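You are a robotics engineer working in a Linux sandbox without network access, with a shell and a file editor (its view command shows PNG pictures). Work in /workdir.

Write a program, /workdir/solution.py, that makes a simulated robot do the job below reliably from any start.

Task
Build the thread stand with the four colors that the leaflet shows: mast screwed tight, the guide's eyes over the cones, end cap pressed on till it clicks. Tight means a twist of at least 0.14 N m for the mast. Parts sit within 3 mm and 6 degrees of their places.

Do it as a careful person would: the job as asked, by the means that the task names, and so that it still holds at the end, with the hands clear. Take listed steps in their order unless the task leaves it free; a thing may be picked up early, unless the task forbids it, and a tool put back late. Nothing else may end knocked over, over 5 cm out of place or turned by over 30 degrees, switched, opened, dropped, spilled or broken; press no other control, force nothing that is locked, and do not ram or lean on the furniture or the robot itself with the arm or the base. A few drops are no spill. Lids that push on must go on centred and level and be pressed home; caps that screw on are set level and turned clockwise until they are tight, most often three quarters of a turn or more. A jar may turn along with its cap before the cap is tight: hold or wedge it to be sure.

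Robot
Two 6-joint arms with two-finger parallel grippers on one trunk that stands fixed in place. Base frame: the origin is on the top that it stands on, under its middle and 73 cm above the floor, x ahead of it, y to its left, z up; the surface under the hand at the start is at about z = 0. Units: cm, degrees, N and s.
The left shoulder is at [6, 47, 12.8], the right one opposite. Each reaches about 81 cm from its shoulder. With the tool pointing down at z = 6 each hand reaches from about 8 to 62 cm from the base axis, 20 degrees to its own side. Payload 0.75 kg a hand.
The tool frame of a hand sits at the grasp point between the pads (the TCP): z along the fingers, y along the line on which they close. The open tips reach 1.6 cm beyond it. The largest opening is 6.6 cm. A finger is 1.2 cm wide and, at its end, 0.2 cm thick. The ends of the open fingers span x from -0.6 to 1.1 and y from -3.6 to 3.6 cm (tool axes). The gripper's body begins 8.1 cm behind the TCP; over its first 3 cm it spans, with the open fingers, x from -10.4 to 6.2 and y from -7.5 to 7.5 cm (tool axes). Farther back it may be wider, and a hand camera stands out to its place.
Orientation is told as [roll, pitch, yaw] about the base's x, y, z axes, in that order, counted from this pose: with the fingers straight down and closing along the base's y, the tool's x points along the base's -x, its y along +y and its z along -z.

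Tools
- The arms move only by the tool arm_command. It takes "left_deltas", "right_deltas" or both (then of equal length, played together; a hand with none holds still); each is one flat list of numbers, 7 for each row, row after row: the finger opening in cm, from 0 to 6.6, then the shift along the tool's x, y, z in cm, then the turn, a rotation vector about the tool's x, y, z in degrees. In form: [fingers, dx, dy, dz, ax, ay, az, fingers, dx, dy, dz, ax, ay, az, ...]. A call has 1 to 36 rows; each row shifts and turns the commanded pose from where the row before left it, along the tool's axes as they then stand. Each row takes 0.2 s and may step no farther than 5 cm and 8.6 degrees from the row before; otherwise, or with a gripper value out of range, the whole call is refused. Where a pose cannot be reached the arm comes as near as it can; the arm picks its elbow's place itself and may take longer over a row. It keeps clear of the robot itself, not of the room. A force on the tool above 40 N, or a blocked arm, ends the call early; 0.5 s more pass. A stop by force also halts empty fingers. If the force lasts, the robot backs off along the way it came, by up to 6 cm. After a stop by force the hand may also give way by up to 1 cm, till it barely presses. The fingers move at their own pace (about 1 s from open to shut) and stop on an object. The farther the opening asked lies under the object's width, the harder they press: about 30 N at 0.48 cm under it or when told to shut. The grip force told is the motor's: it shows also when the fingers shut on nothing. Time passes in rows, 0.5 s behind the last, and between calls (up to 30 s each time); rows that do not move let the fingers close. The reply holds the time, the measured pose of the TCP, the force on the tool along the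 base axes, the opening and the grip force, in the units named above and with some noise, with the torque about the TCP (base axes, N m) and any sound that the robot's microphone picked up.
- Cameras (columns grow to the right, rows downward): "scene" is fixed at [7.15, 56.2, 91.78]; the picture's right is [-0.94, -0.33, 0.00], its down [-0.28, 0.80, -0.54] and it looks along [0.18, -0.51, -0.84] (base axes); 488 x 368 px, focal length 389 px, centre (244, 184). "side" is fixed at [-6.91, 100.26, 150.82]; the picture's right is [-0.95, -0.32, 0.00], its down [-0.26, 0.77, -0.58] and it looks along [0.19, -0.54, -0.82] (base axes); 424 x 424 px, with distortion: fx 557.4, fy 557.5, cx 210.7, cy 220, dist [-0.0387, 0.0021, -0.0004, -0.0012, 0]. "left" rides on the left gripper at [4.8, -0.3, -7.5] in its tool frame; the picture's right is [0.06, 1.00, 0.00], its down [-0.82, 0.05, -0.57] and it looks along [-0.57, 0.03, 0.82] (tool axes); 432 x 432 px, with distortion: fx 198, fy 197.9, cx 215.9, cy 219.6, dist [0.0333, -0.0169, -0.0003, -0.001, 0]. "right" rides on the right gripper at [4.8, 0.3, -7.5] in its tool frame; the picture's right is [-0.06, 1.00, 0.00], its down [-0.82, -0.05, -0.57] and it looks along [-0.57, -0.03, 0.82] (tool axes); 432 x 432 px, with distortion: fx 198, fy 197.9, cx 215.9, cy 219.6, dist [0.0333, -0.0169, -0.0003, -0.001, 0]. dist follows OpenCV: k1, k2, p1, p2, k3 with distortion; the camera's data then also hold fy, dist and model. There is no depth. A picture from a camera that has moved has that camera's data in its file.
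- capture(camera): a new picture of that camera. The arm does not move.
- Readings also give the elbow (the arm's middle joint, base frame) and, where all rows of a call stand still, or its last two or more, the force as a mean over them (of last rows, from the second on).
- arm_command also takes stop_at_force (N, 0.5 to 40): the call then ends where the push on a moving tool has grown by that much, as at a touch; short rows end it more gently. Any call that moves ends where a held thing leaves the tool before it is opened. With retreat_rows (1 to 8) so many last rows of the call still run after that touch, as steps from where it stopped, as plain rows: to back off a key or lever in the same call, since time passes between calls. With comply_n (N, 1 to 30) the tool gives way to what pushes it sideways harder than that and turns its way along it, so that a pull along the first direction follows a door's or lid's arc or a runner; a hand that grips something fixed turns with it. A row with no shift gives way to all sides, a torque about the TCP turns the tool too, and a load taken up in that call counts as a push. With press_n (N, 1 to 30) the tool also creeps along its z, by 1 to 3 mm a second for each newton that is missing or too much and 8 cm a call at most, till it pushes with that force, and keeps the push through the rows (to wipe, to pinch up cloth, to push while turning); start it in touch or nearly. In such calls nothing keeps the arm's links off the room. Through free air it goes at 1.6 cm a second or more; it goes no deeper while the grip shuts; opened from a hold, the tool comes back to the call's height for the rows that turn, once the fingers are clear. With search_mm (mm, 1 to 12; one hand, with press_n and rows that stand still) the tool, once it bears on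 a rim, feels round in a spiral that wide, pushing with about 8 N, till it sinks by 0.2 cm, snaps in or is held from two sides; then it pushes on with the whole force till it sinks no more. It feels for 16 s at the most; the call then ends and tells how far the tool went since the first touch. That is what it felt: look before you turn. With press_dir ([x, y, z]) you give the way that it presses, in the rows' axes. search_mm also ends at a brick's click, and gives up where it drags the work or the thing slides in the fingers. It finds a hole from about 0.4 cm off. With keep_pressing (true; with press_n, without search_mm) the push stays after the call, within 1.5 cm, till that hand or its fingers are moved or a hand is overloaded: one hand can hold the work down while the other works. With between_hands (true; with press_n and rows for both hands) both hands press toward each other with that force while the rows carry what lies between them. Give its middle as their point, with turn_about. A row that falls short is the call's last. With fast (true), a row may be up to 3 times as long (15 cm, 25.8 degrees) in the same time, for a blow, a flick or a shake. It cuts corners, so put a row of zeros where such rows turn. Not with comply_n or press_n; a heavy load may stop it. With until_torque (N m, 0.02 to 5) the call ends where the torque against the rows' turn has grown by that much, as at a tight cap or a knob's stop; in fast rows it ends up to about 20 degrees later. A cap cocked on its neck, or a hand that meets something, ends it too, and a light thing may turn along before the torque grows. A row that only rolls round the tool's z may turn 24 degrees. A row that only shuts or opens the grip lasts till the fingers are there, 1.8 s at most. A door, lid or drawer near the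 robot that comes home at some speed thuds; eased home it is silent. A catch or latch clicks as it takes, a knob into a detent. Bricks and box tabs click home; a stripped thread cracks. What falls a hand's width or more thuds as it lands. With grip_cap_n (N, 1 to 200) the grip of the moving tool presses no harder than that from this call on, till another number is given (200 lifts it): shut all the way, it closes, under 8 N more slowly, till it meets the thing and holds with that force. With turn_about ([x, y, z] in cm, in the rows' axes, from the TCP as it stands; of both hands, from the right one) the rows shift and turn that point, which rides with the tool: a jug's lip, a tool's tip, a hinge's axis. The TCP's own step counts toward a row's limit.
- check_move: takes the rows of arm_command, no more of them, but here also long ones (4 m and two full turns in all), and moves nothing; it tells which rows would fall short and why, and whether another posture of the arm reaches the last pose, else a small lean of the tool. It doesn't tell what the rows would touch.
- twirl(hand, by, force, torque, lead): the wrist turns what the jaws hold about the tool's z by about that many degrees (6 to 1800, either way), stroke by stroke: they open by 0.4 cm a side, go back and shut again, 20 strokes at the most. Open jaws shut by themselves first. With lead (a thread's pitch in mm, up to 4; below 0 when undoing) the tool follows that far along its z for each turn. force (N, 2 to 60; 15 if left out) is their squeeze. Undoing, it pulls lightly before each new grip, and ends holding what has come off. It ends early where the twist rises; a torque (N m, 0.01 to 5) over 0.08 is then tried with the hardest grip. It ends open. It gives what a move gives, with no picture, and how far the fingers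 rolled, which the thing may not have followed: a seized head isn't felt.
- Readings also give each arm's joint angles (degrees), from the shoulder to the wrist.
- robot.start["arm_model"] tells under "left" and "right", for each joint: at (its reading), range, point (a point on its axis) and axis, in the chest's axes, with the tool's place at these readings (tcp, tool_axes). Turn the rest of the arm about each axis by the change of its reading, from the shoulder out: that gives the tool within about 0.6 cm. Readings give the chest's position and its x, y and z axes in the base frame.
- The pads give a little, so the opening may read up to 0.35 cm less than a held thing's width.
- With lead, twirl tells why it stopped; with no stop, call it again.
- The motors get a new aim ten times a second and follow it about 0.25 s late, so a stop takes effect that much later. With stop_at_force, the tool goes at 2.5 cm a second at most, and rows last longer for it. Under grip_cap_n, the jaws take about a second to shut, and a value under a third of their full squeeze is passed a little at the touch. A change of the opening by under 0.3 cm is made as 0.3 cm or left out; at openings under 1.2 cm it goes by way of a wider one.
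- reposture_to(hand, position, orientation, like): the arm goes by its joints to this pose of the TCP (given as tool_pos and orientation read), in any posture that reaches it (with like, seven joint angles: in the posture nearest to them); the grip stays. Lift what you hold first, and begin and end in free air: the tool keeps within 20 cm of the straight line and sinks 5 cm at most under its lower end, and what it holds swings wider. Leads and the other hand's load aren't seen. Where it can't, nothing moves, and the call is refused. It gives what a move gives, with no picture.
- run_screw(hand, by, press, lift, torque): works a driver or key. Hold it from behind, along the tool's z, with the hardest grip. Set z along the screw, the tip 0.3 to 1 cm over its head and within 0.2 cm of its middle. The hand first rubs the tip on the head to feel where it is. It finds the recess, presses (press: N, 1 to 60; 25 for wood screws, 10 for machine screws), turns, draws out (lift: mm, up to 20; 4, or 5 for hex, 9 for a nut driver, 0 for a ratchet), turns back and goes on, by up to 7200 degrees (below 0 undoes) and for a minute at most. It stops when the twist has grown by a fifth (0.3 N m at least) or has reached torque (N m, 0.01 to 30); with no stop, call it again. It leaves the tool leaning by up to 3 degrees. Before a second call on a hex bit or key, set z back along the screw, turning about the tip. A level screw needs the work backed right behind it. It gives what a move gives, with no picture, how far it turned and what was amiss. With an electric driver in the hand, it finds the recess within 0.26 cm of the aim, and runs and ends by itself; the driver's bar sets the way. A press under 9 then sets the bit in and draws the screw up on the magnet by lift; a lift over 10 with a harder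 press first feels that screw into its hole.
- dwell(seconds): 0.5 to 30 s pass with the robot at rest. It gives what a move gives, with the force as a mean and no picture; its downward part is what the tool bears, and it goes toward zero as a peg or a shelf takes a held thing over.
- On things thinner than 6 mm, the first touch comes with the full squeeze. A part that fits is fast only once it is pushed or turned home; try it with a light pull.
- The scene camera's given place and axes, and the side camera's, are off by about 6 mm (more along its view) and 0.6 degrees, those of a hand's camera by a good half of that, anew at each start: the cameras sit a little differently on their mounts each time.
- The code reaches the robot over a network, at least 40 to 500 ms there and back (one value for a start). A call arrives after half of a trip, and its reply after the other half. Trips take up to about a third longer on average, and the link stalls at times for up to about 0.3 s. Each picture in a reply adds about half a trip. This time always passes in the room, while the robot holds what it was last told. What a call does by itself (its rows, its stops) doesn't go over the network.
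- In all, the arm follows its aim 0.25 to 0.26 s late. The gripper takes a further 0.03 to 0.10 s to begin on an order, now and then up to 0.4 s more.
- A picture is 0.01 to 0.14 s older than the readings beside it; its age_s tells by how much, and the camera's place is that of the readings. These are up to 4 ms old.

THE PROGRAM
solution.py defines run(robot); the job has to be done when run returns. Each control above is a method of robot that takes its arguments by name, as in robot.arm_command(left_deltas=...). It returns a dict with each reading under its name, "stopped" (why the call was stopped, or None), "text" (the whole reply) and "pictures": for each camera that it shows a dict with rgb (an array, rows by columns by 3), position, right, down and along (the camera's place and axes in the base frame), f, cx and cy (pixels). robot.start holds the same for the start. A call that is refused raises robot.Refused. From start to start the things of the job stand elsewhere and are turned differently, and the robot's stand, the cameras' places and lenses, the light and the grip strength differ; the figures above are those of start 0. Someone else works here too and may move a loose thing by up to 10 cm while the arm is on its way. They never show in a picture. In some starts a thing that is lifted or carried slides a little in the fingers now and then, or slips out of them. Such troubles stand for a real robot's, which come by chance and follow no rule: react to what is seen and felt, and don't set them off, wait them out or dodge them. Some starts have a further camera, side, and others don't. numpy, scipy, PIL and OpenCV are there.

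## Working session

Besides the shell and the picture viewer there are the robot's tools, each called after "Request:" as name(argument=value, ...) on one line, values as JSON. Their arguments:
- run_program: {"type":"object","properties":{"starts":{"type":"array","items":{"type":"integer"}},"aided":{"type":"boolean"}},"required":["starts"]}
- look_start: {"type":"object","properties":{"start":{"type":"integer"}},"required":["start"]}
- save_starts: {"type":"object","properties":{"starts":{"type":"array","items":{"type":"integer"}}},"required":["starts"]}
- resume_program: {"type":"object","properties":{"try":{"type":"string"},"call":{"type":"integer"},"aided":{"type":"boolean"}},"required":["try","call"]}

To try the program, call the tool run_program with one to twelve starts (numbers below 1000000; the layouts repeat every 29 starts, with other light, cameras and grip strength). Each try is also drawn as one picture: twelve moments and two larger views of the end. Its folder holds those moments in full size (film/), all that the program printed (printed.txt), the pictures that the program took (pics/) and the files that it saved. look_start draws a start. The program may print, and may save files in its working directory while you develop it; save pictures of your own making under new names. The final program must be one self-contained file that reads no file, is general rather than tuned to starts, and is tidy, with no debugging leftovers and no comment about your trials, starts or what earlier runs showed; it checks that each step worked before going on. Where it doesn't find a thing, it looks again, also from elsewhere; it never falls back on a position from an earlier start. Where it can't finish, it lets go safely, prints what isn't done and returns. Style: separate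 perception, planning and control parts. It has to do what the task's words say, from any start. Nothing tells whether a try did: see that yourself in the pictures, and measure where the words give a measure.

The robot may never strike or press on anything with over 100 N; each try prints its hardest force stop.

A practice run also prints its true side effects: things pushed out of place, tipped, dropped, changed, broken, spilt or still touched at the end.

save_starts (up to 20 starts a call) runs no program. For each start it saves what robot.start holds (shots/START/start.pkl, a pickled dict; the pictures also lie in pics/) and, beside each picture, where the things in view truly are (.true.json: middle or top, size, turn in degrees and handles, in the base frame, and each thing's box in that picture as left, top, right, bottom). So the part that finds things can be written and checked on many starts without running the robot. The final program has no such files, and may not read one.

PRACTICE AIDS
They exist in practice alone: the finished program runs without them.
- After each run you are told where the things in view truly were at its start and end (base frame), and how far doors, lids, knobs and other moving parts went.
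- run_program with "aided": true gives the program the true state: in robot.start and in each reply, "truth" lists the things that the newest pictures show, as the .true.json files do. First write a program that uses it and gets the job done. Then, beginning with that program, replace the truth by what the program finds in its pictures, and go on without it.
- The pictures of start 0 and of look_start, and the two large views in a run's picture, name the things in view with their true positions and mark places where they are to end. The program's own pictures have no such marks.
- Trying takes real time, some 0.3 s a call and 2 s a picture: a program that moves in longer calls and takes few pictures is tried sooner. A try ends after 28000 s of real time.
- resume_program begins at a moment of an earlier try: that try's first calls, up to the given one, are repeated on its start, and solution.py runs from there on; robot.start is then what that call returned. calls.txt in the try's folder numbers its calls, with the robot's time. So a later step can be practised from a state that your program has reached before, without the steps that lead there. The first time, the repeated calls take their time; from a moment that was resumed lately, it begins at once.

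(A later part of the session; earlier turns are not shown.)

Request:
run_program(starts=[193,194,195,197,198,199,200,201,202,203,204,205])

```text
start 193: the program ran to its end; ended at 769 s after 438 calls; force stops 0; side effects: none; picture: runs/071_start193/film.png
truly, at the start (base frame, cm): cone stand base middle [22.7, 2.4, 4.8], turned 84.0 degrees; cone holder middle [42.1, 38.2, 3.0], turned 125.0 degrees; cone holder middle [42.6, 30.7, 3.0], turned -177.0 degrees; cone holder middle [34.8, 24.0, 3.0], turned -90.0 degrees; cone holder middle [34.8, 32.8, 3.0], turned -90.0 degrees; blue thread cone middle [31.6, -42.0, 6.1], turned 153.0 degrees; white thread cone middle [42.9, -31.0, 6.1], turned 126.0 degrees; black thread cone middle [46.8, -21.3, 6.1], turned 153.0 degrees; beige thread cone middle [35.0, -19.5, 6.1], turned -90.0 degrees; thread guide middle [36.4, 3.0, 1.6], turned 91.0 degrees; mast middle [27.0, 41.8, 13.8], turned -90.0 degrees; end cap middle [40.2, 48.3, 1.4], turned 100.0 degrees; red thread cone middle [26.0, -28.5, 6.1], turned -90.0 degrees; green work board middle [34.5, 2.0, 0.5], turned -90.0 degrees; leaflet middle [61.8, 13.2, 13.3], turned -91.0 degrees; peg block middle [27.0, 41.8, 2.5], turned -90.0 degrees
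truly, at the end (base frame, cm): cone stand base middle [22.6, 2.5, 4.8], turned 84.0 degrees; cone holder middle [25.6, 5.9, 4.6], turned 64.0 degrees; cone holder middle [24.8, -1.5, 4.6], turned 154.0 degrees; cone holder middle [24.0, -9.0, 4.6], turned -95.0 degrees; cone holder middle [26.4, 13.4, 4.6], turned -123.0 degrees; blue thread cone middle [23.9, -8.9, 8.1], turned -158.0 degrees; white thread cone middle [24.8, -1.4, 8.1], turned 180.0 degrees; black thread cone middle [25.5, 6.0, 8.1], turned 177.0 degrees; beige thread cone middle [26.4, 13.4, 8.1], turned -88.0 degrees; thread guide middle [21.8, 2.5, 24.4], turned 83.0 degrees; mast middle [19.0, 2.9, 15.0], turned -149.0 degrees; end cap middle [19.0, 2.9, 26.1], turned 1.0 degrees; red thread cone middle [26.0, -28.5, 6.1], turned -90.0 degrees; peg block middle [27.0, 41.8, 2.5], turned -90.0 degrees
The leaflet shows: blue, white, black, beige
The thread stand is built.

start 194: the program ran to its end; ended at 778 s after 480 calls; force stops 0; side effects: none; picture: runs/071_start194/film.png
truly, at the start (base frame, cm): cone stand base middle [29.8, 2.0, 4.8], turned -90.0 degrees; cone holder middle [42.0, 29.8, 3.0], turned 106.0 degrees; cone holder middle [40.4, 48.4, 2.6], turned -76.0 degrees; cone holder middle [34.8, 24.0, 3.0], turned -90.0 degrees; cone holder middle [45.0, 37.4, 3.0], turned -94.0 degrees; blue thread cone middle [35.0, -28.5, 6.1], turned -90.0 degrees; white thread cone middle [26.0, -19.5, 6.1], turned -90.0 degrees; black thread cone middle [35.5, -36.1, 6.1], turned -108.0 degrees; beige thread cone middle [35.0, -19.5, 6.1], turned -90.0 degrees; thread guide middle [44.3, 4.8, 1.6], turned -96.0 degrees; mast middle [27.0, 41.8, 13.8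], turned -90.0 degrees; end cap middle [34.3, 32.5, 1.9], turned 180.0 degrees; green work board middle [34.5, 2.0, 0.5], turned -90.0 degrees; red thread cone middle [26.0, -28.5, 6.1], turned -90.0 degrees; peg block middle [27.0, 41.8, 2.5], turned -90.0 degrees; leaflet middle [61.6, 16.5, 13.3], turned -88.0 degrees
truly, at the end (base frame, cm): cone stand base middle [29.8, 2.0, 4.8], turned -90.0 degrees; cone holder middle [27.4, 5.8, 4.6], turned 60.0 degrees; cone holder middle [27.4, -1.7, 4.6], turned -162.0 degrees; cone holder middle [27.4, 13.2, 4.6], turned -117.0 degrees; cone holder middle [27.3, -9.2, 4.6], turned 174.0 degrees; blue thread cone middle [27.4, 13.3, 8.1], turned 29.0 degrees; white thread cone middle [27.4, 6.0, 8.1], turned -81.0 degrees; black thread cone middle [27.4, -1.6, 8.1], turned -78.0 degrees; beige thread cone middle [27.3, -9.0, 8.1], turned -80.0 degrees; thread guide middle [30.7, 1.9, 24.4], turned -89.0 degrees; mast middle [33.5, 2.0, 15.0], turned -139.0 degrees; end cap middle [33.5, 2.0, 26.1], turned 140.0 degrees; red thread cone middle [26.0, -28.5, 6.1], turned -90.0 degrees; peg block middle [27.0, 41.8, 2.5], turned -90.0 degrees
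The leaflet shows: blue, white, black, beige
The thread stand is built.

start 195: the program ran to its end; ended at 1311 s after 853 calls; force stops 0; side effects: none; picture: runs/071_start195/film.png
truly, at the start (base frame, cm): cone stand base middle [29.8, -3.0, 4.8], turned -90.0 degrees; cone holder middle [26.0, 19.0, 3.0], turned -90.0 degrees; cone holder middle [39.1, 27.7, 3.0], turned -1.0 degrees; cone holder middle [34.6, 16.8, 3.0], turned -1.0 degrees; cone holder middle [45.0, 37.2, 3.0], turned 126.0 degrees; blue thread cone middle [43.5, -28.2, 6.1], turned 54.0 degrees; white thread cone middle [26.0, -24.5, 6.1], turned -90.0 degrees; black thread cone middle [39.4, -37.4, 6.1], turned 13.0 degrees; beige thread cone middle [35.0, -24.5, 6.1], turned -90.0 degrees; thread guide middle [43.9, -4.5, 1.6], turned 96.0 degrees; mast middle [27.0, 36.8, 13.8], turned -90.0 degrees; end cap middle [32.9, 40.5, 1.9], turned -107.0 degrees; green work board middle [34.5, -3.0, 0.5], turned -90.0 degrees; red thread cone middle [26.0, -33.5, 6.1], turned -90.0 degrees; leaflet middle [60.9, 10.8, 13.3], turned -90.0 degrees; peg block middle [27.0, 36.8, 2.5], turned -90.0 degrees
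truly, at the end (base frame, cm): cone stand base middle [29.8, -3.0, 4.8], turned -90.0 degrees; cone holder middle [27.4, 8.2, 4.6], turned -90.0 degrees; cone holder middle [27.3, 0.8, 4.6], turned -39.0 degrees; cone holder middle [27.3, -6.7, 4.6], turned -20.0 degrees; cone holder middle [27.3, -14.3, 4.6], turned 167.0 degrees; blue thread cone middle [27.4, 8.2, 8.1], turned -41.0 degrees; white thread cone middle [27.3, 0.9, 8.1], turned -55.0 degrees; black thread cone middle [27.2, -6.7, 8.1], turned 56.0 degrees; beige thread cone middle [27.4, -14.3, 8.1], turned -63.0 degrees; thread guide middle [30.7, -2.9, 24.4], turned -91.0 degrees; mast middle [33.5, -3.0, 15.0], turned -130.0 degrees; end cap middle [33.5, -3.0, 26.1], turned -52.0 degrees; red thread cone middle [26.0, -33.5, 6.1], turned -90.0 degrees; peg block middle [27.0, 36.8, 2.5], turned -90.0 degrees
The leaflet shows: blue, white, black, beige
cone holder: the cone holder is no longer where it was
thread guide: there is no thread guide that can be brought to its seat
thread guide: there is no thread guide that can be brought to its seat
end cap: the end cap is not where it was put
The thread stand is built.

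start 197: the program ran to its end; ended at 726 s after 444 calls; force stops 0; side effects: none; picture: runs/071_start197/film.png
truly, at the start (base frame, cm): cone stand base middle [23.2, 13.8, 4.8], turned 92.0 degrees; cone holder middle [46.6, 40.0, 3.0], turned -82.0 degrees; cone holder middle [26.7, 42.3, 3.0], turned -90.0 degrees; cone holder middle [34.2, 7.7, 3.0], turned 111.0 degrees; cone holder middle [43.1, 50.6, 3.0], turned 76.0 degrees; blue thread cone middle [36.4, -27.6, 6.1], turned 59.0 degrees; white thread cone middle [26.2, -10.0, 6.1], turned -90.0 degrees; black thread cone middle [42.4, -13.9, 6.1], turned -176.0 degrees; beige thread cone middle [35.2, -10.0, 6.1], turned -90.0 degrees; thread guide middle [43.6, 11.4, 1.6], turned -90.0 degrees; mast middle [27.7, 51.3, 13.8], turned -90.0 degrees; end cap middle [36.5, 56.4, 1.9], turned 156.0 degrees; red thread cone middle [26.2, -19.0, 6.1], turned -90.0 degrees; green work board middle [34.9, 11.5, 0.5], turned -90.0 degrees; peg block middle [27.7, 51.3, 2.5], turned -90.0 degrees; leaflet middle [62.2, 15.8, 13.3], turned -93.0 degrees
truly, at the end (base frame, cm): cone stand base middle [23.2, 13.8, 4.8], turned 92.0 degrees; cone holder middle [25.8, 10.0, 4.6], turned -170.0 degrees; cone holder middle [25.2, 25.1, 4.6], turned -172.0 degrees; cone holder middle [25.6, 17.5, 4.6], turned 27.0 degrees; cone holder middle [26.1, 2.6, 4.6], turned 25.0 degrees; blue thread cone middle [26.1, 2.7, 8.1], turned 38.0 degrees; white thread cone middle [25.9, 10.0, 8.1], turned -99.0 degrees; black thread cone middle [25.6, 17.6, 8.1], turned -146.0 degrees; beige thread cone middle [25.1, 25.1, 8.1], turned -80.0 degrees; thread guide middle [22.3, 13.8, 24.4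], turned 92.0 degrees; mast middle [19.5, 13.6, 15.0], turned -172.0 degrees; end cap middle [19.5, 13.6, 26.1], turned 88.0 degrees; red thread cone middle [26.2, -18.9, 6.1], turned -90.0 degrees; peg block middle [27.7, 51.3, 2.5], turned -90.0 degrees; green work board middle [34.9, 11.5, 0.5], turned -90.0 degrees
The leaflet shows: blue, white, black, beige
cone holder: the cone holder is no longer where it was
The thread stand is built.

start 198: the program ran to its end; ended at 752 s after 486 calls; force stops 0; side effects: none; picture: runs/071_start198/film.png
truly, at the start (base frame, cm): cone stand base middle [29.8, 2.0, 4.8], turned -90.0 degrees; cone holder middle [44.3, 36.9, 3.0], turned -86.0 degrees; cone holder middle [26.0, 32.8, 3.0], turned -90.0 degrees; cone holder middle [35.6, 21.9, 3.0], turned 49.0 degrees; cone holder middle [36.1, 48.2, 2.7], turned 89.0 degrees; blue thread cone middle [44.4, -22.0, 6.1], turned 3.0 degrees; white thread cone middle [26.0, -19.5, 6.1], turned -90.0 degrees; black thread cone middle [38.0, -30.4, 6.1], turned 166.0 degrees; beige thread cone middle [35.0, -19.5, 6.1], turned -90.0 degrees; thread guide middle [44.1, -1.3, 1.6], turned -97.0 degrees; mast middle [27.0, 41.8, 13.8], turned -90.0 degrees; end cap middle [42.9, 44.3, 1.9], turned -25.0 degrees; red thread cone middle [26.0, -28.5, 6.1], turned -90.0 degrees; green work board middle [34.5, 2.0, 0.5], turned -90.0 degrees; leaflet middle [63.6, 17.2, 13.3], turned -90.0 degrees; peg block middle [27.0, 41.8, 2.5], turned -90.0 degrees
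truly, at the end (base frame, cm): cone stand base middle [29.8, 2.1, 4.8], turned -90.0 degrees; cone holder middle [27.4, 5.8, 4.6], turned -125.0 degrees; cone holder middle [27.3, -9.1, 4.6], turned -179.0 degrees; cone holder middle [27.3, 13.3, 4.6], turned 28.0 degrees; cone holder middle [27.3, -1.6, 4.6], turned -3.0 degrees; blue thread cone middle [27.3, 13.4, 8.1], turned -61.0 degrees; white thread cone middle [27.5, 5.8, 8.1], turned -77.0 degrees; black thread cone middle [27.3, -1.5, 8.1], turned -150.0 degrees; beige thread cone middle [27.3, -9.0, 8.1], turned -72.0 degrees; thread guide middle [30.7, 2.0, 24.4], turned -90.0 degrees; mast middle [33.5, 2.0, 15.0], turned -142.0 degrees; end cap middle [33.5, 2.0, 26.1], turned -103.0 degrees; red thread cone middle [26.0, -28.5, 6.1], turned -90.0 degrees; peg block middle [27.0, 41.8, 2.5], turned -90.0 degrees
The leaflet shows: blue, white, black, beige
cone holder: the cone holder is no longer where it was
The thread stand is built.

start 199: the program ran to its end; ended at 906 s after 609 calls; force stops 0; side effects: none; picture: runs/071_start199/film.png
truly, at the start (base frame, cm): cone stand base middle [29.8, -3.0, 4.8], turned -90.0 degrees; cone holder middle [26.0, 19.0, 3.0], turned -90.0 degrees; cone holder middle [26.0, 27.8, 3.0], turned -90.0 degrees; cone holder middle [34.8, 19.0, 3.0], turned -90.0 degrees; cone holder middle [46.1, 32.1, 3.0], turned -156.0 degrees; blue thread cone middle [45.1, -26.0, 6.1], turned 19.0 degrees; white thread cone middle [26.0, -24.5, 6.1], turned -90.0 degrees; black thread cone middle [34.6, -44.2, 6.1], turned 62.0 degrees; beige thread cone middle [35.0, -24.5, 6.1], turned -90.0 degrees; thread guide middle [43.2, -3.0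, 1.6], turned -90.0 degrees; mast middle [27.0, 36.8, 13.8], turned -90.0 degrees; end cap middle [44.9, 38.3, 1.9], turned 91.0 degrees; green work board middle [34.5, -3.0, 0.5], turned -90.0 degrees; red thread cone middle [26.0, -33.5, 6.1], turned -90.0 degrees; leaflet middle [62.4, 11.6, 13.3], turned -89.0 degrees; peg block middle [27.0, 36.8, 2.5], turned -90.0 degrees
truly, at the end (base frame, cm): cone stand base middle [29.8, -3.0, 4.8], turned -90.0 degrees; cone holder middle [27.3, 0.8, 4.6], turned -110.0 degrees; cone holder middle [27.3, -14.2, 4.6], turned 117.0 degrees; cone holder middle [27.2, 8.3, 4.6], turned -109.0 degrees; cone holder middle [27.3, -6.7, 4.6], turned 178.0 degrees; blue thread cone middle [27.3, 8.4, 8.1], turned -3.0 degrees; white thread cone middle [27.4, 0.9, 8.1], turned -91.0 degrees; black thread cone middle [27.4, -6.7, 8.1], turned 120.0 degrees; beige thread cone middle [27.2, -14.2, 8.1], turned -65.0 degrees; thread guide middle [30.6, -3.0, 24.4], turned -90.0 degrees; mast middle [33.5, -3.0, 15.0], turned -126.0 degrees; end cap middle [33.5, -3.0, 26.1], turned -6.0 degrees; red thread cone middle [26.0, -33.5, 6.1], turned -90.0 degrees; peg block middle [27.0, 36.8, 2.5], turned -90.0 degrees
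The leaflet shows: blue, white, black, beige
The thread stand is built.

start 200: the program ran to its end; ended at 787 s after 428 calls; force stops 0; side effects: none; picture: runs/071_start200/film.png
truly, at the start (base frame, cm): cone stand base middle [23.7, 8.7, 4.7], turned 115.0 degrees; cone holder middle [26.0, 29.0, 3.0], turned -90.0 degrees; cone holder middle [26.0, 37.8, 3.0], turned -90.0 degrees; cone holder middle [34.8, 29.0, 3.0], turned -90.0 degrees; cone holder middle [40.9, 44.6, 3.0], turned -7.0 degrees; blue thread cone middle [44.2, -18.8, 6.1], turned 20.0 degrees; white thread cone middle [26.0, -14.5, 6.1], turned -90.0 degrees; black thread cone middle [34.6, -32.8, 6.1], turned -46.0 degrees; beige thread cone middle [35.0, -14.5, 6.1], turned -90.0 degrees; thread guide middle [43.2, 7.0, 1.6], turned -90.0 degrees; mast middle [27.0, 46.8, 13.8], turned -90.0 degrees; end cap middle [45.6, 34.6, 1.9], turned 115.0 degrees; green work board middle [34.5, 7.0, 0.5], turned -90.0 degrees; leaflet middle [61.8, 21.7, 13.3], turned -87.0 degrees; red thread cone middle [26.0, -23.5, 6.1], turned -90.0 degrees; peg block middle [27.0, 46.8, 2.5], turned -90.0 degrees
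truly, at the end (base frame, cm): cone stand base middle [23.6, 8.7, 4.7], turned 115.0 degrees; cone holder middle [24.2, 13.1, 4.6], turned -81.0 degrees; cone holder middle [21.0, 19.9, 4.5], turned 166.0 degrees; cone holder middle [30.6, -0.4, 4.7], turned -101.0 degrees; cone holder middle [27.4, 6.4, 4.6], turned -65.0 degrees; blue thread cone middle [30.4, -0.5, 8.2], turned 22.0 degrees; white thread cone middle [27.3, 6.5, 8.2], turned -66.0 degrees; black thread cone middle [24.0, 13.1, 8.1], turned -49.0 degrees; beige thread cone middle [20.9, 19.8, 8.1], turned -128.0 degrees; thread guide middle [21.8, 8.1, 24.2], turned 115.0 degrees; mast middle [19.7, 7.0, 14.7], turned -153.0 degrees; end cap middle [19.2, 6.8, 25.9], turned 159.0 degrees; red thread cone middle [26.0, -23.5, 6.1], turned -90.0 degrees; peg block middle [27.0, 46.8, 2.5], turned -90.0 degrees; green work board middle [34.5, 7.0, 0.5], turned -90.0 degrees
The leaflet shows: blue, white, black, beige
The thread stand is built.

start 201: the program ran to its end; ended at 789 s after 464 calls; force stops 0; side effects: none; picture: runs/071_start201/film.png
truly, at the start (base frame, cm): cone stand base middle [29.8, 2.0, 4.8], turned -90.0 degrees; cone holder middle [26.0, 24.0, 3.0], turned -90.0 degrees; cone holder middle [26.0, 32.8, 3.0], turned -90.0 degrees; cone holder middle [34.8, 24.0, 3.0], turned -90.0 degrees; cone holder middle [41.1, 33.4, 3.0], turned -59.0 degrees; blue thread cone middle [32.7, -38.4, 6.1], turned -156.0 degrees; white thread cone middle [26.0, -19.5, 6.1], turned -90.0 degrees; black thread cone middle [45.5, -22.0, 6.1], turned -169.0 degrees; beige thread cone middle [35.0, -19.5, 6.1], turned -90.0 degrees; thread guide middle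 [43.2, 2.0, 1.6], turned -90.0 degrees; mast middle [27.0, 41.8, 13.8], turned -90.0 degrees; end cap middle [21.1, 18.3, 1.9], turned -45.0 degrees; red thread cone middle [26.0, -28.5, 6.1], turned -90.0 degrees; green work board middle [34.5, 2.0, 0.5], turned -90.0 degrees; leaflet middle [62.1, 21.5, 13.3], turned -93.0 degrees; peg block middle [27.0, 41.8, 2.5], turned -90.0 degrees
truly, at the end (base frame, cm): cone stand base middle [29.8, 2.0, 4.8], turned -90.0 degrees; cone holder middle [27.2, 5.7, 4.6], turned -115.0 degrees; cone holder middle [27.3, -9.2, 4.6], turned -164.0 degrees; cone holder middle [27.3, -1.7, 4.6], turned -123.0 degrees; cone holder middle [27.2, 13.3, 4.6], turned -89.0 degrees; blue thread cone middle [27.2, 13.3, 8.1], turned -101.0 degrees; white thread cone middle [27.2, 5.8, 8.1], turned 13.0 degrees; black thread cone middle [27.2, -1.7, 8.1], turned -132.0 degrees; beige thread cone middle [27.4, -9.1, 8.1], turned -70.0 degrees; thread guide middle [30.7, 2.0, 24.4], turned -90.0 degrees; mast middle [33.5, 2.0, 15.0], turned -130.0 degrees; end cap middle [33.5, 2.0, 26.1], turned -130.0 degrees; red thread cone middle [26.0, -28.5, 6.1], turned -90.0 degrees; peg block middle [27.0, 41.8, 2.5], turned -90.0 degrees
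The leaflet shows: blue, white, black, beige
black cone: the black cone is no longer where it was
The thread stand is built.

start 202: the program ran to its end; ended at 949 s after 546 calls; force stops 0; side effects: none; picture: runs/071_start202/film.png
truly, at the start (base frame, cm): cone stand base middle [29.8, 2.0, 4.8], turned -90.0 degrees; cone holder middle [43.4, 36.1, 3.0], turned 151.0 degrees; cone holder middle [44.5, 26.9, 3.0], turned 18.0 degrees; cone holder middle [34.8, 24.0, 3.0], turned -90.0 degrees; cone holder middle [35.2, 39.7, 3.0], turned -168.0 degrees; blue thread cone middle [35.0, -28.5, 6.1], turned -90.0 degrees; white thread cone middle [43.2, -25.5, 6.1], turned 67.0 degrees; black thread cone middle [38.6, -37.6, 6.1], turned 7.0 degrees; beige thread cone middle [35.0, -19.5, 6.1], turned -90.0 degrees; thread guide middle [43.2, 2.0, 1.6], turned -90.0 degrees; mast middle [27.0, 41.8, 13.8], turned -90.0 degrees; end cap middle [24.0, 50.3, 1.0], turned 131.0 degrees; green work board middle [34.5, 2.0, 0.5], turned -90.0 degrees; red thread cone middle [26.0, -28.5, 6.1], turned -90.0 degrees; leaflet middle [60.0, 18.5, 13.3], turned -89.0 degrees; peg block middle [27.0, 41.8, 2.5], turned -90.0 degrees
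truly, at the end (base frame, cm): cone stand base middle [29.8, 2.0, 4.8], turned -90.0 degrees; cone holder middle [27.3, 5.8, 4.6], turned 152.0 degrees; cone holder middle [27.3, -1.7, 4.6], turned 15.0 degrees; cone holder middle [27.3, 13.3, 4.6], turned -85.0 degrees; cone holder middle [27.4, -9.2, 4.6], turned -89.0 degrees; blue thread cone middle [27.2, 13.4, 8.1], turned -57.0 degrees; white thread cone middle [27.4, 5.9, 8.1], turned 2.0 degrees; black thread cone middle [27.2, -1.6, 8.1], turned 58.0 degrees; beige thread cone middle [27.3, -9.1, 8.1], turned -86.0 degrees; thread guide middle [30.7, 2.0, 24.4], turned -90.0 degrees; mast middle [33.5, 2.0, 15.0], turned -138.0 degrees; end cap middle [33.5, 2.0, 26.1], turned -91.0 degrees; red thread cone middle [26.0, -28.5, 6.1], turned -90.0 degrees; peg block middle [27.0, 41.8, 2.5], turned -90.0 degrees
The leaflet shows: blue, white, black, beige
white cone: the white cone is no longer where it was
The thread stand is built.

start 203: the program ran to its end; ended at 697 s after 445 calls; force stops 0; side effects: none; picture: runs/071_start203/film.png
truly, at the start (base frame, cm): cone stand base middle [20.6, 3.8, 4.6], turned 110.0 degrees; cone holder middle [42.8, 38.9, 3.0], turned 33.0 degrees; cone holder middle [26.0, 32.8, 3.0], turned -90.0 degrees; cone holder middle [34.8, 24.0, 3.0], turned -90.0 degrees; cone holder middle [34.8, 32.8, 3.0], turned -90.0 degrees; blue thread cone middle [35.3, -37.1, 6.1], turned -91.0 degrees; white thread cone middle [26.0, -19.5, 6.1], turned -90.0 degrees; black thread cone middle [26.0, -37.5, 6.1], turned -90.0 degrees; beige thread cone middle [35.0, -19.5, 6.1], turned -90.0 degrees; thread guide middle [43.2, 2.0, 1.6],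 turned -90.0 degrees; mast middle [27.0, 41.8, 13.8], turned -90.0 degrees; end cap middle [33.7, 43.9, 1.9], turned 61.0 degrees; green work board middle [34.5, 2.0, 0.5], turned -90.0 degrees; red thread cone middle [26.0, -28.5, 6.1], turned -90.0 degrees; peg block middle [27.0, 41.8, 2.5], turned -90.0 degrees; leaflet middle [60.9, 11.4, 13.3], turned -86.0 degrees
truly, at the end (base frame, cm): cone stand base middle [20.1, 3.9, 4.4], turned 112.0 degrees; cone holder middle [23.7, 1.3, 4.5], turned -10.0 degrees; cone holder middle [18.2, 15.2, 4.0], turned -114.0 degrees; cone holder middle [26.5, -5.6, 4.8], turned -149.0 degrees; cone holder middle [21.0, 8.3, 4.3], turned -140.0 degrees; blue thread cone middle [26.1, -5.6, 8.3], turned -37.0 degrees; white thread cone middle [23.3, 1.4, 8.0], turned -58.0 degrees; black thread cone middle [20.6, 8.4, 7.8], turned -54.0 degrees; beige thread cone middle [17.8, 15.2, 7.5], turned -35.0 degrees; thread guide middle [17.5, 3.6, 23.9], turned 112.0 degrees; mast middle [15.7, 2.5, 14.2], turned -153.0 degrees; end cap middle [14.7, 2.5, 25.4], turned 68.0 degrees; red thread cone middle [26.0, -28.5, 6.1], turned -90.0 degrees; peg block middle [27.0, 41.8, 2.5], turned -90.0 degrees
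The leaflet shows: blue, white, black, beige
cone holder: the cone holder is no longer where it was
The thread stand is built.

start 204: the program ran to its end; ended at 752 s after 480 calls; force stops 0; side effects: none; picture: runs/071_start204/film.png
truly, at the start (base frame, cm): cone stand base middle [24.8, 3.9, 4.8], turned 70.0 degrees; cone holder middle [26.0, 24.0, 3.0], turned -90.0 degrees; cone holder middle [42.5, 42.6, 3.0], turned 160.0 degrees; cone holder middle [34.8, 24.0, 3.0], turned -90.0 degrees; cone holder middle [40.5, 33.9, 3.0], turned 105.0 degrees; blue thread cone middle [35.4, -34.8, 6.1], turned -42.0 degrees; white thread cone middle [44.3, -29.5, 6.1], turned 8.0 degrees; black thread cone middle [26.0, -37.5, 6.1], turned -90.0 degrees; beige thread cone middle [35.0, -19.5, 6.1], turned -90.0 degrees; thread guide middle [43.5, -10.1, 1.6], turned -90.0 degrees; mast middle [27.0, 41.8, 13.8], turned -90.0 degrees; end cap middle [47.0, 26.6, 1.9], turned 23.0 degrees; red thread cone middle [26.0, -28.5, 6.1], turned -90.0 degrees; green work board middle [34.5, 2.0, 0.5], turned -90.0 degrees; leaflet middle [60.8, 16.5, 13.3], turned -87.0 degrees; peg block middle [27.0, 41.8, 2.5], turned -90.0 degrees
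truly, at the end (base frame, cm): cone stand base middle [24.8, 3.9, 4.8], turned 70.0 degrees; cone holder middle [23.3, -7.5, 4.6], turned -111.0 degrees; cone holder middle [31.1, 13.6, 4.6], turned 103.0 degrees; cone holder middle [28.5, 6.6, 4.6], turned -134.0 degrees; cone holder middle [25.9, -0.4, 4.6], turned 51.0 degrees; blue thread cone middle [23.3, -7.6, 8.1], turned 3.0 degrees; white thread cone middle [25.9, -0.5, 8.1], turned 51.0 degrees; black thread cone middle [28.6, 6.6, 8.1], turned -87.0 degrees; beige thread cone middle [31.0, 13.6, 8.1], turned 47.0 degrees; thread guide middle [24.0, 4.3, 24.4], turned 70.0 degrees; mast middle [21.3, 5.2, 15.0], turned -136.0 degrees; end cap middle [21.3, 5.2, 26.1], turned -78.0 degrees; red thread cone middle [26.0, -28.5, 6.1], turned -90.0 degrees; peg block middle [27.0, 41.8, 2.5], turned -90.0 degrees
The leaflet shows: blue, white, black, beige
The thread stand is built.

start 205: the program ran to its end; ended at 806 s after 545 calls; force stops 0; side effects: none; picture: runs/071_start205/film.png
truly, at the start (base frame, cm): cone stand base middle [23.3, 13.2, 4.6], turned -57.0 degrees; cone holder middle [26.0, 34.0, 3.0], turned -90.0 degrees; cone holder middle [44.1, 43.4, 3.0], turned 152.0 degrees; cone holder middle [34.8, 34.0, 3.0], turned -90.0 degrees; cone holder middle [42.3, 34.8, 3.0], turned 27.0 degrees; blue thread cone middle [35.0, -18.5, 6.1], turned -90.0 degrees; white thread cone middle [44.7, -14.9, 6.1], turned 150.0 degrees; black thread cone middle [36.6, -27.1, 6.1], turned -130.0 degrees; beige thread cone middle [35.0, -9.5, 6.1], turned -90.0 degrees; thread guide middle [44.4, 15.5, 1.6], turned 90.0 degrees; mast middle [27.0, 51.8, 13.8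], turned -90.0 degrees; end cap middle [44.4, 52.0, 1.9], turned 60.0 degrees; green work board middle [34.5, 12.0, 0.5], turned -90.0 degrees; red thread cone middle [26.0, -18.5, 6.1], turned -90.0 degrees; leaflet middle [60.6, 19.6, 13.3], turned -89.0 degrees; peg block middle [27.0, 51.8, 2.5], turned -90.0 degrees
truly, at the end (base frame, cm): cone stand base middle [23.2, 13.3, 4.6], turned -57.0 degrees; cone holder middle [27.2, 2.5, 4.6], turned 52.0 degrees; cone holder middle [19.0, 15.1, 4.1], turned -134.0 degrees; cone holder middle [23.1, 8.8, 4.4], turned -20.0 degrees; blue thread cone middle [14.7, 21.2, 7.4], turned -128.0 degrees; white thread cone middle [18.8, 15.2, 7.7], turned -164.0 degrees; black thread cone middle [22.9, 9.0, 7.9], turned -92.0 degrees; beige thread cone middle [27.1, 2.4, 8.2], turned -43.0 degrees; thread guide middle [22.7, 13.8, 24.2], turned -58.0 degrees; mast middle [25.7, 15.3, 15.0], turned -167.0 degrees; end cap middle [25.0, 15.3, 26.1], turned 39.0 degrees; red thread cone middle [26.0, -18.5, 6.1], turned -90.0 degrees; peg block middle [27.0, 51.8, 2.5], turned -90.0 degrees; green work board middle [34.5, 12.0, 0.5], turned -90.0 degrees
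The leaflet shows: blue, white, black, beige
end cap: the fingers did not close on the end cap as they should
The thread stand is built.
```

```bash
cd /workdir && md5sum solution.py final_candidate3.py && ls runs | grep '^071' && ls runs/071_start205 runs/071_start205/film && cat runs/071_start205/printed.txt && echo ------- && cat runs/071_start195/printed.txt
```

```text
b48abf2c1cc9773f3177f06175b79763  solution.py
b48abf2c1cc9773f3177f06175b79763  final_candidate3.py
071_start193
071_start194
071_start195
071_start197
071_start198
071_start199
071_start200
071_start201
071_start202
071_start203
071_start204
071_start205
runs/071_start205:
calls.txt
film
film.png
pics
printed.txt
solution.py

runs/071_start205/film:
00_0s.png
01_27s.png
02_84s.png
03_107s.png
04_135s.png
05_194s.png
06_245s.png
07_340s.png
08_422s.png
09_537s.png
10_740s.png
11_806s.png
The leaflet shows: blue, white, black, beige
end cap: the fingers did not close on the end cap as they should
The thread stand is built.
-------
The leaflet shows: blue, white, black, beige
cone holder: the cone holder is no longer where it was
thread guide: there is no thread guide that can be brought to its seat
thread guide: there is no thread guide that can be brought to its seat
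end cap: the end cap is not where it was put
The thread stand is built.
```

View /workdir/runs/071_start205/film.png

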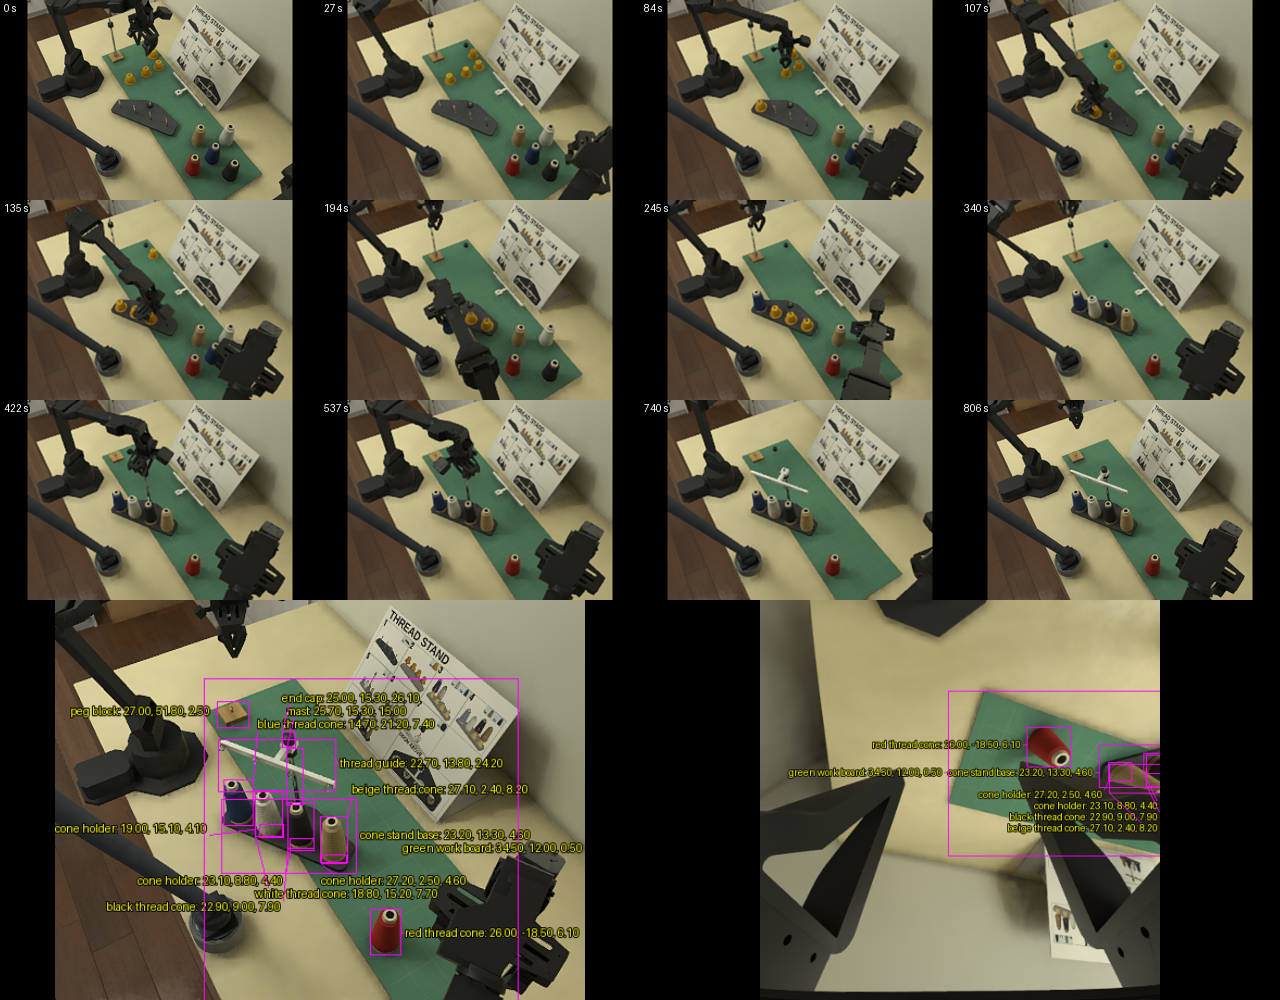

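View /workdir/runs/071_start195/film.png

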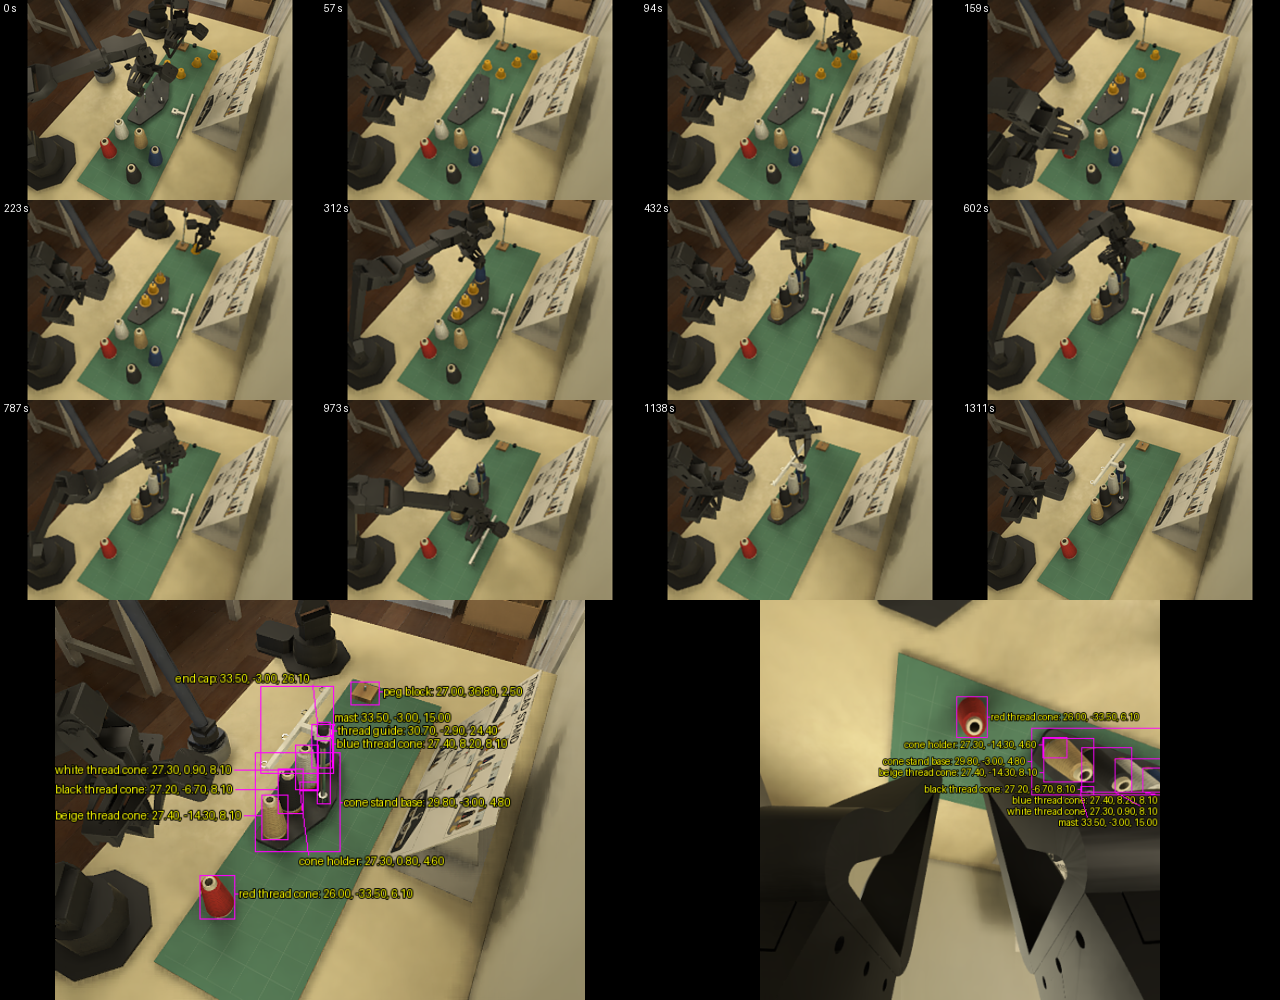

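```bash
cd /workdir && wc -l runs/071_start195/calls.txt && ls runs/071_start195/pics | wc -l && ls runs/071_start195/pics | grep png | tail -70 | tr '\n' ' ' && echo && tail -120 runs/071_start195/calls.txt | cut -c1-170 && cat dev/sheet.py
```

```text
853 runs/071_start195/calls.txt
412
659_left.png 660_right.png 662_left.png 663_right.png 665_left.png 666_right.png 668_left.png 669_right.png 672_right.png 676_right.png 678_right.png 685_right.png 687_right.png 692_right.png 694_right.png 696_right.png 705_right.png 707_right.png 718_right.png 720_right.png 724_right.png 727_left.png 729_left.png 731_left.png 733_left.png 738_left.png 741_left.png 752_left.png 762_left.png 772_left.png 782_left.png 792_left.png 794_left.png 802_left.png 804_left.png 808_left.png 814_left.png 815_right.png 817_left.png 818_right.png 820_left.png 821_right.png 823_left.png 824_right.png 826_left.png 827_right.png 829_left.png 830_right.png 832_left.png 833_right.png 835_left.png 836_right.png 839_left.png 842_left.png 844_left.png 846_left.png 851_left.png 853_left.png 859_left.png 861_left.png 863_left.png 865_left.png 868_right.png 874_right.png 877_right.png 885_right.png 887_right.png 891_right.png 893_right.png 907_left.png 
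734 1131.0 s arm_command
735 1131.8 s arm_command
736 1133.4 s arm_command
737 1133.6 s capture
738 1135.5 s arm_command
739 1135.7 s capture
740 1137.7 s arm_command
741 1138.6 s arm_command
742 1139.5 s arm_command
743 1140.4 s arm_command
744 1141.6 s arm_command
745 1142.5 s arm_command
746 1142.7 s capture
747 1144.2 s arm_command
748 1144.4 s capture
749 1145.7 s arm_command
750 1147.0 s arm_command
751 1148.9 s arm_command
752 1149.1 s capture
753 1150.2 s arm_command
754 1153.6 s arm_command
755 1155.9 s arm_command
756 1158.3 s arm_command
757 1159.4 s arm_command
758 1159.6 s capture
759 1160.0 s capture
760 1162.6 s arm_command
761 1162.8 s capture
762 1163.2 s capture
763 1169.4 s arm_command
764 1169.6 s capture
765 1170.0 s capture
766 1173.6 s arm_command
767 1173.8 s capture
768 1174.1 s capture
769 1176.4 s arm_command
770 1176.6 s capture
771 1177.0 s capture
772 1181.0 s arm_command
773 1181.2 s capture
774 1181.5 s capture
775 1184.2 s arm_command
776 1184.5 s capture
777 1184.8 s capture
778 1188.8 s arm_command
779 1189.0 s capture
780 1189.6 s capture
781 1193.7 s arm_command
782 1196.9 s arm_command
783 1197.1 s capture
784 1200.0 s arm_command
785 1200.2 s capture
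786 1204.7 s arm_command
787 1204.9 s capture
788 1211.7 s arm_command
789 1212.0 s capture
790 1213.9 s arm_command
791 1214.9 s arm_command
792 1216.4 s arm_command
793 1218.3 s arm_command
794 1218.5 s capture
795 1225.5 s arm_command
796 1225.7 s capture
797 1227.4 s arm_command
798 1228.9 s arm_command
799 1230.0 s arm_command
800 1231.4 s arm_command
801 1233.3 s arm_command
802 1233.5 s capture
803 1238.3 s arm_command
804 1238.5 s capture
805 1241.4 s arm_command
806 1241.6 s capture
807 1244.5 s arm_command
808 1244.7 s capture
809 1249.0 s arm_command
810 1254.4 s arm_command
811 1254.6 s capture
812 1256.5 s arm_command
813 1257.4 s arm_command
814 1258.4 s arm_command
815 1259.9 s arm_command
816 1261.9 s arm_command
817 1262.1 s capture
818 1266.5 s arm_command
819 1266.7 s capture
820 1268.6 s arm_command
821 1269.5 s arm_command
822 1270.5 s arm_command
823 1271.5 s arm_command
824 1272.4 s arm_command
825 1273.3 s arm_command
826 1274.2 s arm_command
827 1274.4 s capture
828 1275.9 s arm_command
829 1276.2 s capture
830 1277.5 s arm_command
831 1278.8 s arm_command
832 1280.7 s arm_command
833 1280.9 s capture
834 1282.9 s arm_command
835 1283.1 s capture
836 1284.6 s arm_command
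837 1286.7 s arm_command
838 1287.7 s arm_command
839 1288.6 s arm_command
840 1289.5 s arm_command
841 1290.4 s arm_command
842 1291.3 s arm_command
843 1292.7 s arm_command
844 1294.0 s arm_command
845 1295.1 s arm_command
846 1297.0 s arm_command
847 1300.2 s arm_command
848 1303.6 s arm_command
849 1303.8 s capture
850 1305.0 s arm_command
851 1306.1 s arm_command
852 1307.4 s arm_command
853 1310.8 s arm_command
import sys,glob
from PIL import Image,ImageDraw
run,a,b=sys.argv[1],int(sys.argv[2]),int(sys.argv[3]); cols=int(sys.argv[4]) if len(sys.argv)>4 else 4
fs=sorted(f for f in glob.glob(f'/workdir/runs/{run}/pics/*.png') if not f.split('/')[-1].startswith('000'))[a-1:b]
W=Image.new('RGB',(432*cols,432*((len(fs)+cols-1)//cols)))
for i,f in enumerate(fs):
    m=Image.open(f).convert('RGB').point(lambda v:int(255*(v/255)**.7)); ImageDraw.Draw(m).text((4,4),f'{a+i} '+f.split('/')[-1],fill='red'); W.paste(m,(432*(i%cols),432*(i//cols)))
W.save('/workdir/v/'+(sys.argv[5] if len(sys.argv)>5 else 'm.png'))
```

```bash
cd /workdir && grep -n "is not where it was put" -B40 -A25 solution.py | sed -n 1,170p
```

```text
2118-        part.pose = fit.pose
2119-        self.room.parts.append(part)
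2120-
2121-    def pick(self, part, arm, hold, tool, lift):
2122-        """Picks a part up, unless a last look shows that it has to be planned anew."""
2123-        self.park(self.hands.other(arm))
2124-        arm.grip, before = hold.wide, part.pose
2125-        self.travel(arm, self.space(arm).backed(tool))
2126-        views = [self.look(arm)]
2127-        if not self.room.refit(part, views) and filling(views, part.shape, part.pose, self.room.others(part))[1] < 0.45:
2128-            raise Trouble(f"the {part.shape.name} is not where it was")
2129-        planned, tool = tool, part.pose @ before.inverse() @ tool
2130-        if np.linalg.norm(tool.p - planned.p) > 1.0:
2131-            return
2132-        self.slide(arm, tool @ Pose((0, 0, -0.5)))
2133-        self.settle(arm, tool, 0.18)
2134-        self.hands.set_grip(arm, 0)
2135-        if abs(arm.opening - hold.width) > 0.7:
2136-            raise Trouble(f"the fingers did not close on the {part.shape.name} as they should")
2137-        self.take_over(arm, part, tool.p)
2138-        righted = arm.pose.turned(rotvec(swing(part.pose.axis, lift)) * (part.shape is MAST), part.pose.p)
2139-        self.slide(arm, righted, righted.shifted(lift), speed=1.2)
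2140-        self.look(arm)
2141-
2142-    def take_over(self, arm, part, grasped):
2143-        """Makes a part the arm's load. The fingers have centred its point `grasped` between them."""
2144-        self.room.parts.remove(part)
2145-        pose = (arm.pose.inverse() @ part.pose).shifted([0, -arm.pose.local(grasped)[1], 0])
2146-        arm.load, arm.width = Part(part.shape, pose), arm.opening
2147-
2148-    def release(self, arm, pose):
2149-        """Lets go of the load, which should come to rest at a pose, and sees where it is."""
2150-        part, arm.load = Part(arm.load.shape, pose), None
2151-        self.room.parts.append(part)
2152-        self.hands.set_grip(arm, arm.opening + 1.5)
2153-        arm.resume()
2154-        self.back_off(arm)
2155-        view = self.hands.look(arm)
2156-        if not self.room.refit(part, [view]):
2157-            self.room.parts.remove(part)
2158:            raise Trouble(f"the {part.shape.name} is not where it was put")
2159-        return view
2160-
2161-    def put_down(self, arm, tool):
2162-        self.travel(arm, tool.raised(LIFT))
2163-        self.look(arm)
2164-        ground = ground_height(self.room.board, tool.p)
2165-        tool = tool.raised(ground - (tool @ arm.load.pose)(arm.load.shape.corners)[:, 2].min())
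2166-        self.slide(arm, tool.raised(0.6))
2167-        self.slide(arm, tool.raised(-0.35), speed=0.5, free=False)
2168-        pose = arm.pose @ arm.load.pose
2169-        self.hands.relax(arm)
2170-        self.release(arm, pose if pose.tilt > 45 else flat_pose(*pose.p[:2], ground, pose.yaw))
2171-
2172-    def recover(self):
2173-        """After trouble: forgets a load that is gone, opens empty hands and draws them clear."""
2174-        self.hands.send({arm: arm.still() for arm in self.arms}, grip_cap_n=200)
2175-        for arm in self.arms:
2176-            if arm.opening < EMPTY:
2177-                arm.load = None
2178-            if not arm.load and arm.grip == 0:
2179-                self.hands.relax(arm)
2180-                self.hands.set_grip(arm, arm.opening + 2)
2181-            if arm.load:
2182-                fit_load(self.hands.look(arm), arm.load, self.room.parts)
2183-            if arm.load and self.space(arm).gap(arm.q) < 1:
```

```bash
cd /workdir && python3 - <<'E'
import glob
fs=sorted(f.split('/')[-1] for f in glob.glob('runs/071_start195/pics/*.png') if not f.split('/')[-1].startswith('000'))
for i,f in enumerate(fs):
    if i>len(fs)-62: print(i+1,f,end='; ')
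print(len(fs))
E
N=$(ls runs/071_start195/pics/*.png | grep -v '/000' | wc -l); python3 dev/sheet.py 071_start195 $((N-52)) $((N-33)) 5 a195.png; python3 dev/sheet.py 071_start195 $((N-19)) $N 5 b195.png
```

```text
142 676_right.png; 143 678_right.png; 144 685_right.png; 145 687_right.png; 146 692_right.png; 147 694_right.png; 148 696_right.png; 149 705_right.png; 150 707_right.png; 151 718_right.png; 152 720_right.png; 153 724_right.png; 154 727_left.png; 155 729_left.png; 156 731_left.png; 157 733_left.png; 158 738_left.png; 159 741_left.png; 160 752_left.png; 161 762_left.png; 162 772_left.png; 163 782_left.png; 164 792_left.png; 165 794_left.png; 166 802_left.png; 167 804_left.png; 168 808_left.png; 169 814_left.png; 170 815_right.png; 171 817_left.png; 172 818_right.png; 173 820_left.png; 174 821_right.png; 175 823_left.png; 176 824_right.png; 177 826_left.png; 178 827_right.png; 179 829_left.png; 180 830_right.png; 181 832_left.png; 182 833_right.png; 183 835_left.png; 184 836_right.png; 185 839_left.png; 186 842_left.png; 187 844_left.png; 188 846_left.png; 189 851_left.png; 190 853_left.png; 191 859_left.png; 192 861_left.png; 193 863_left.png; 194 865_left.png; 195 868_right.png; 196 874_right.png; 197 877_right.png; 198 885_right.png; 199 887_right.png; 200 891_right.png; 201 893_right.png; 202 907_left.png; 202
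```

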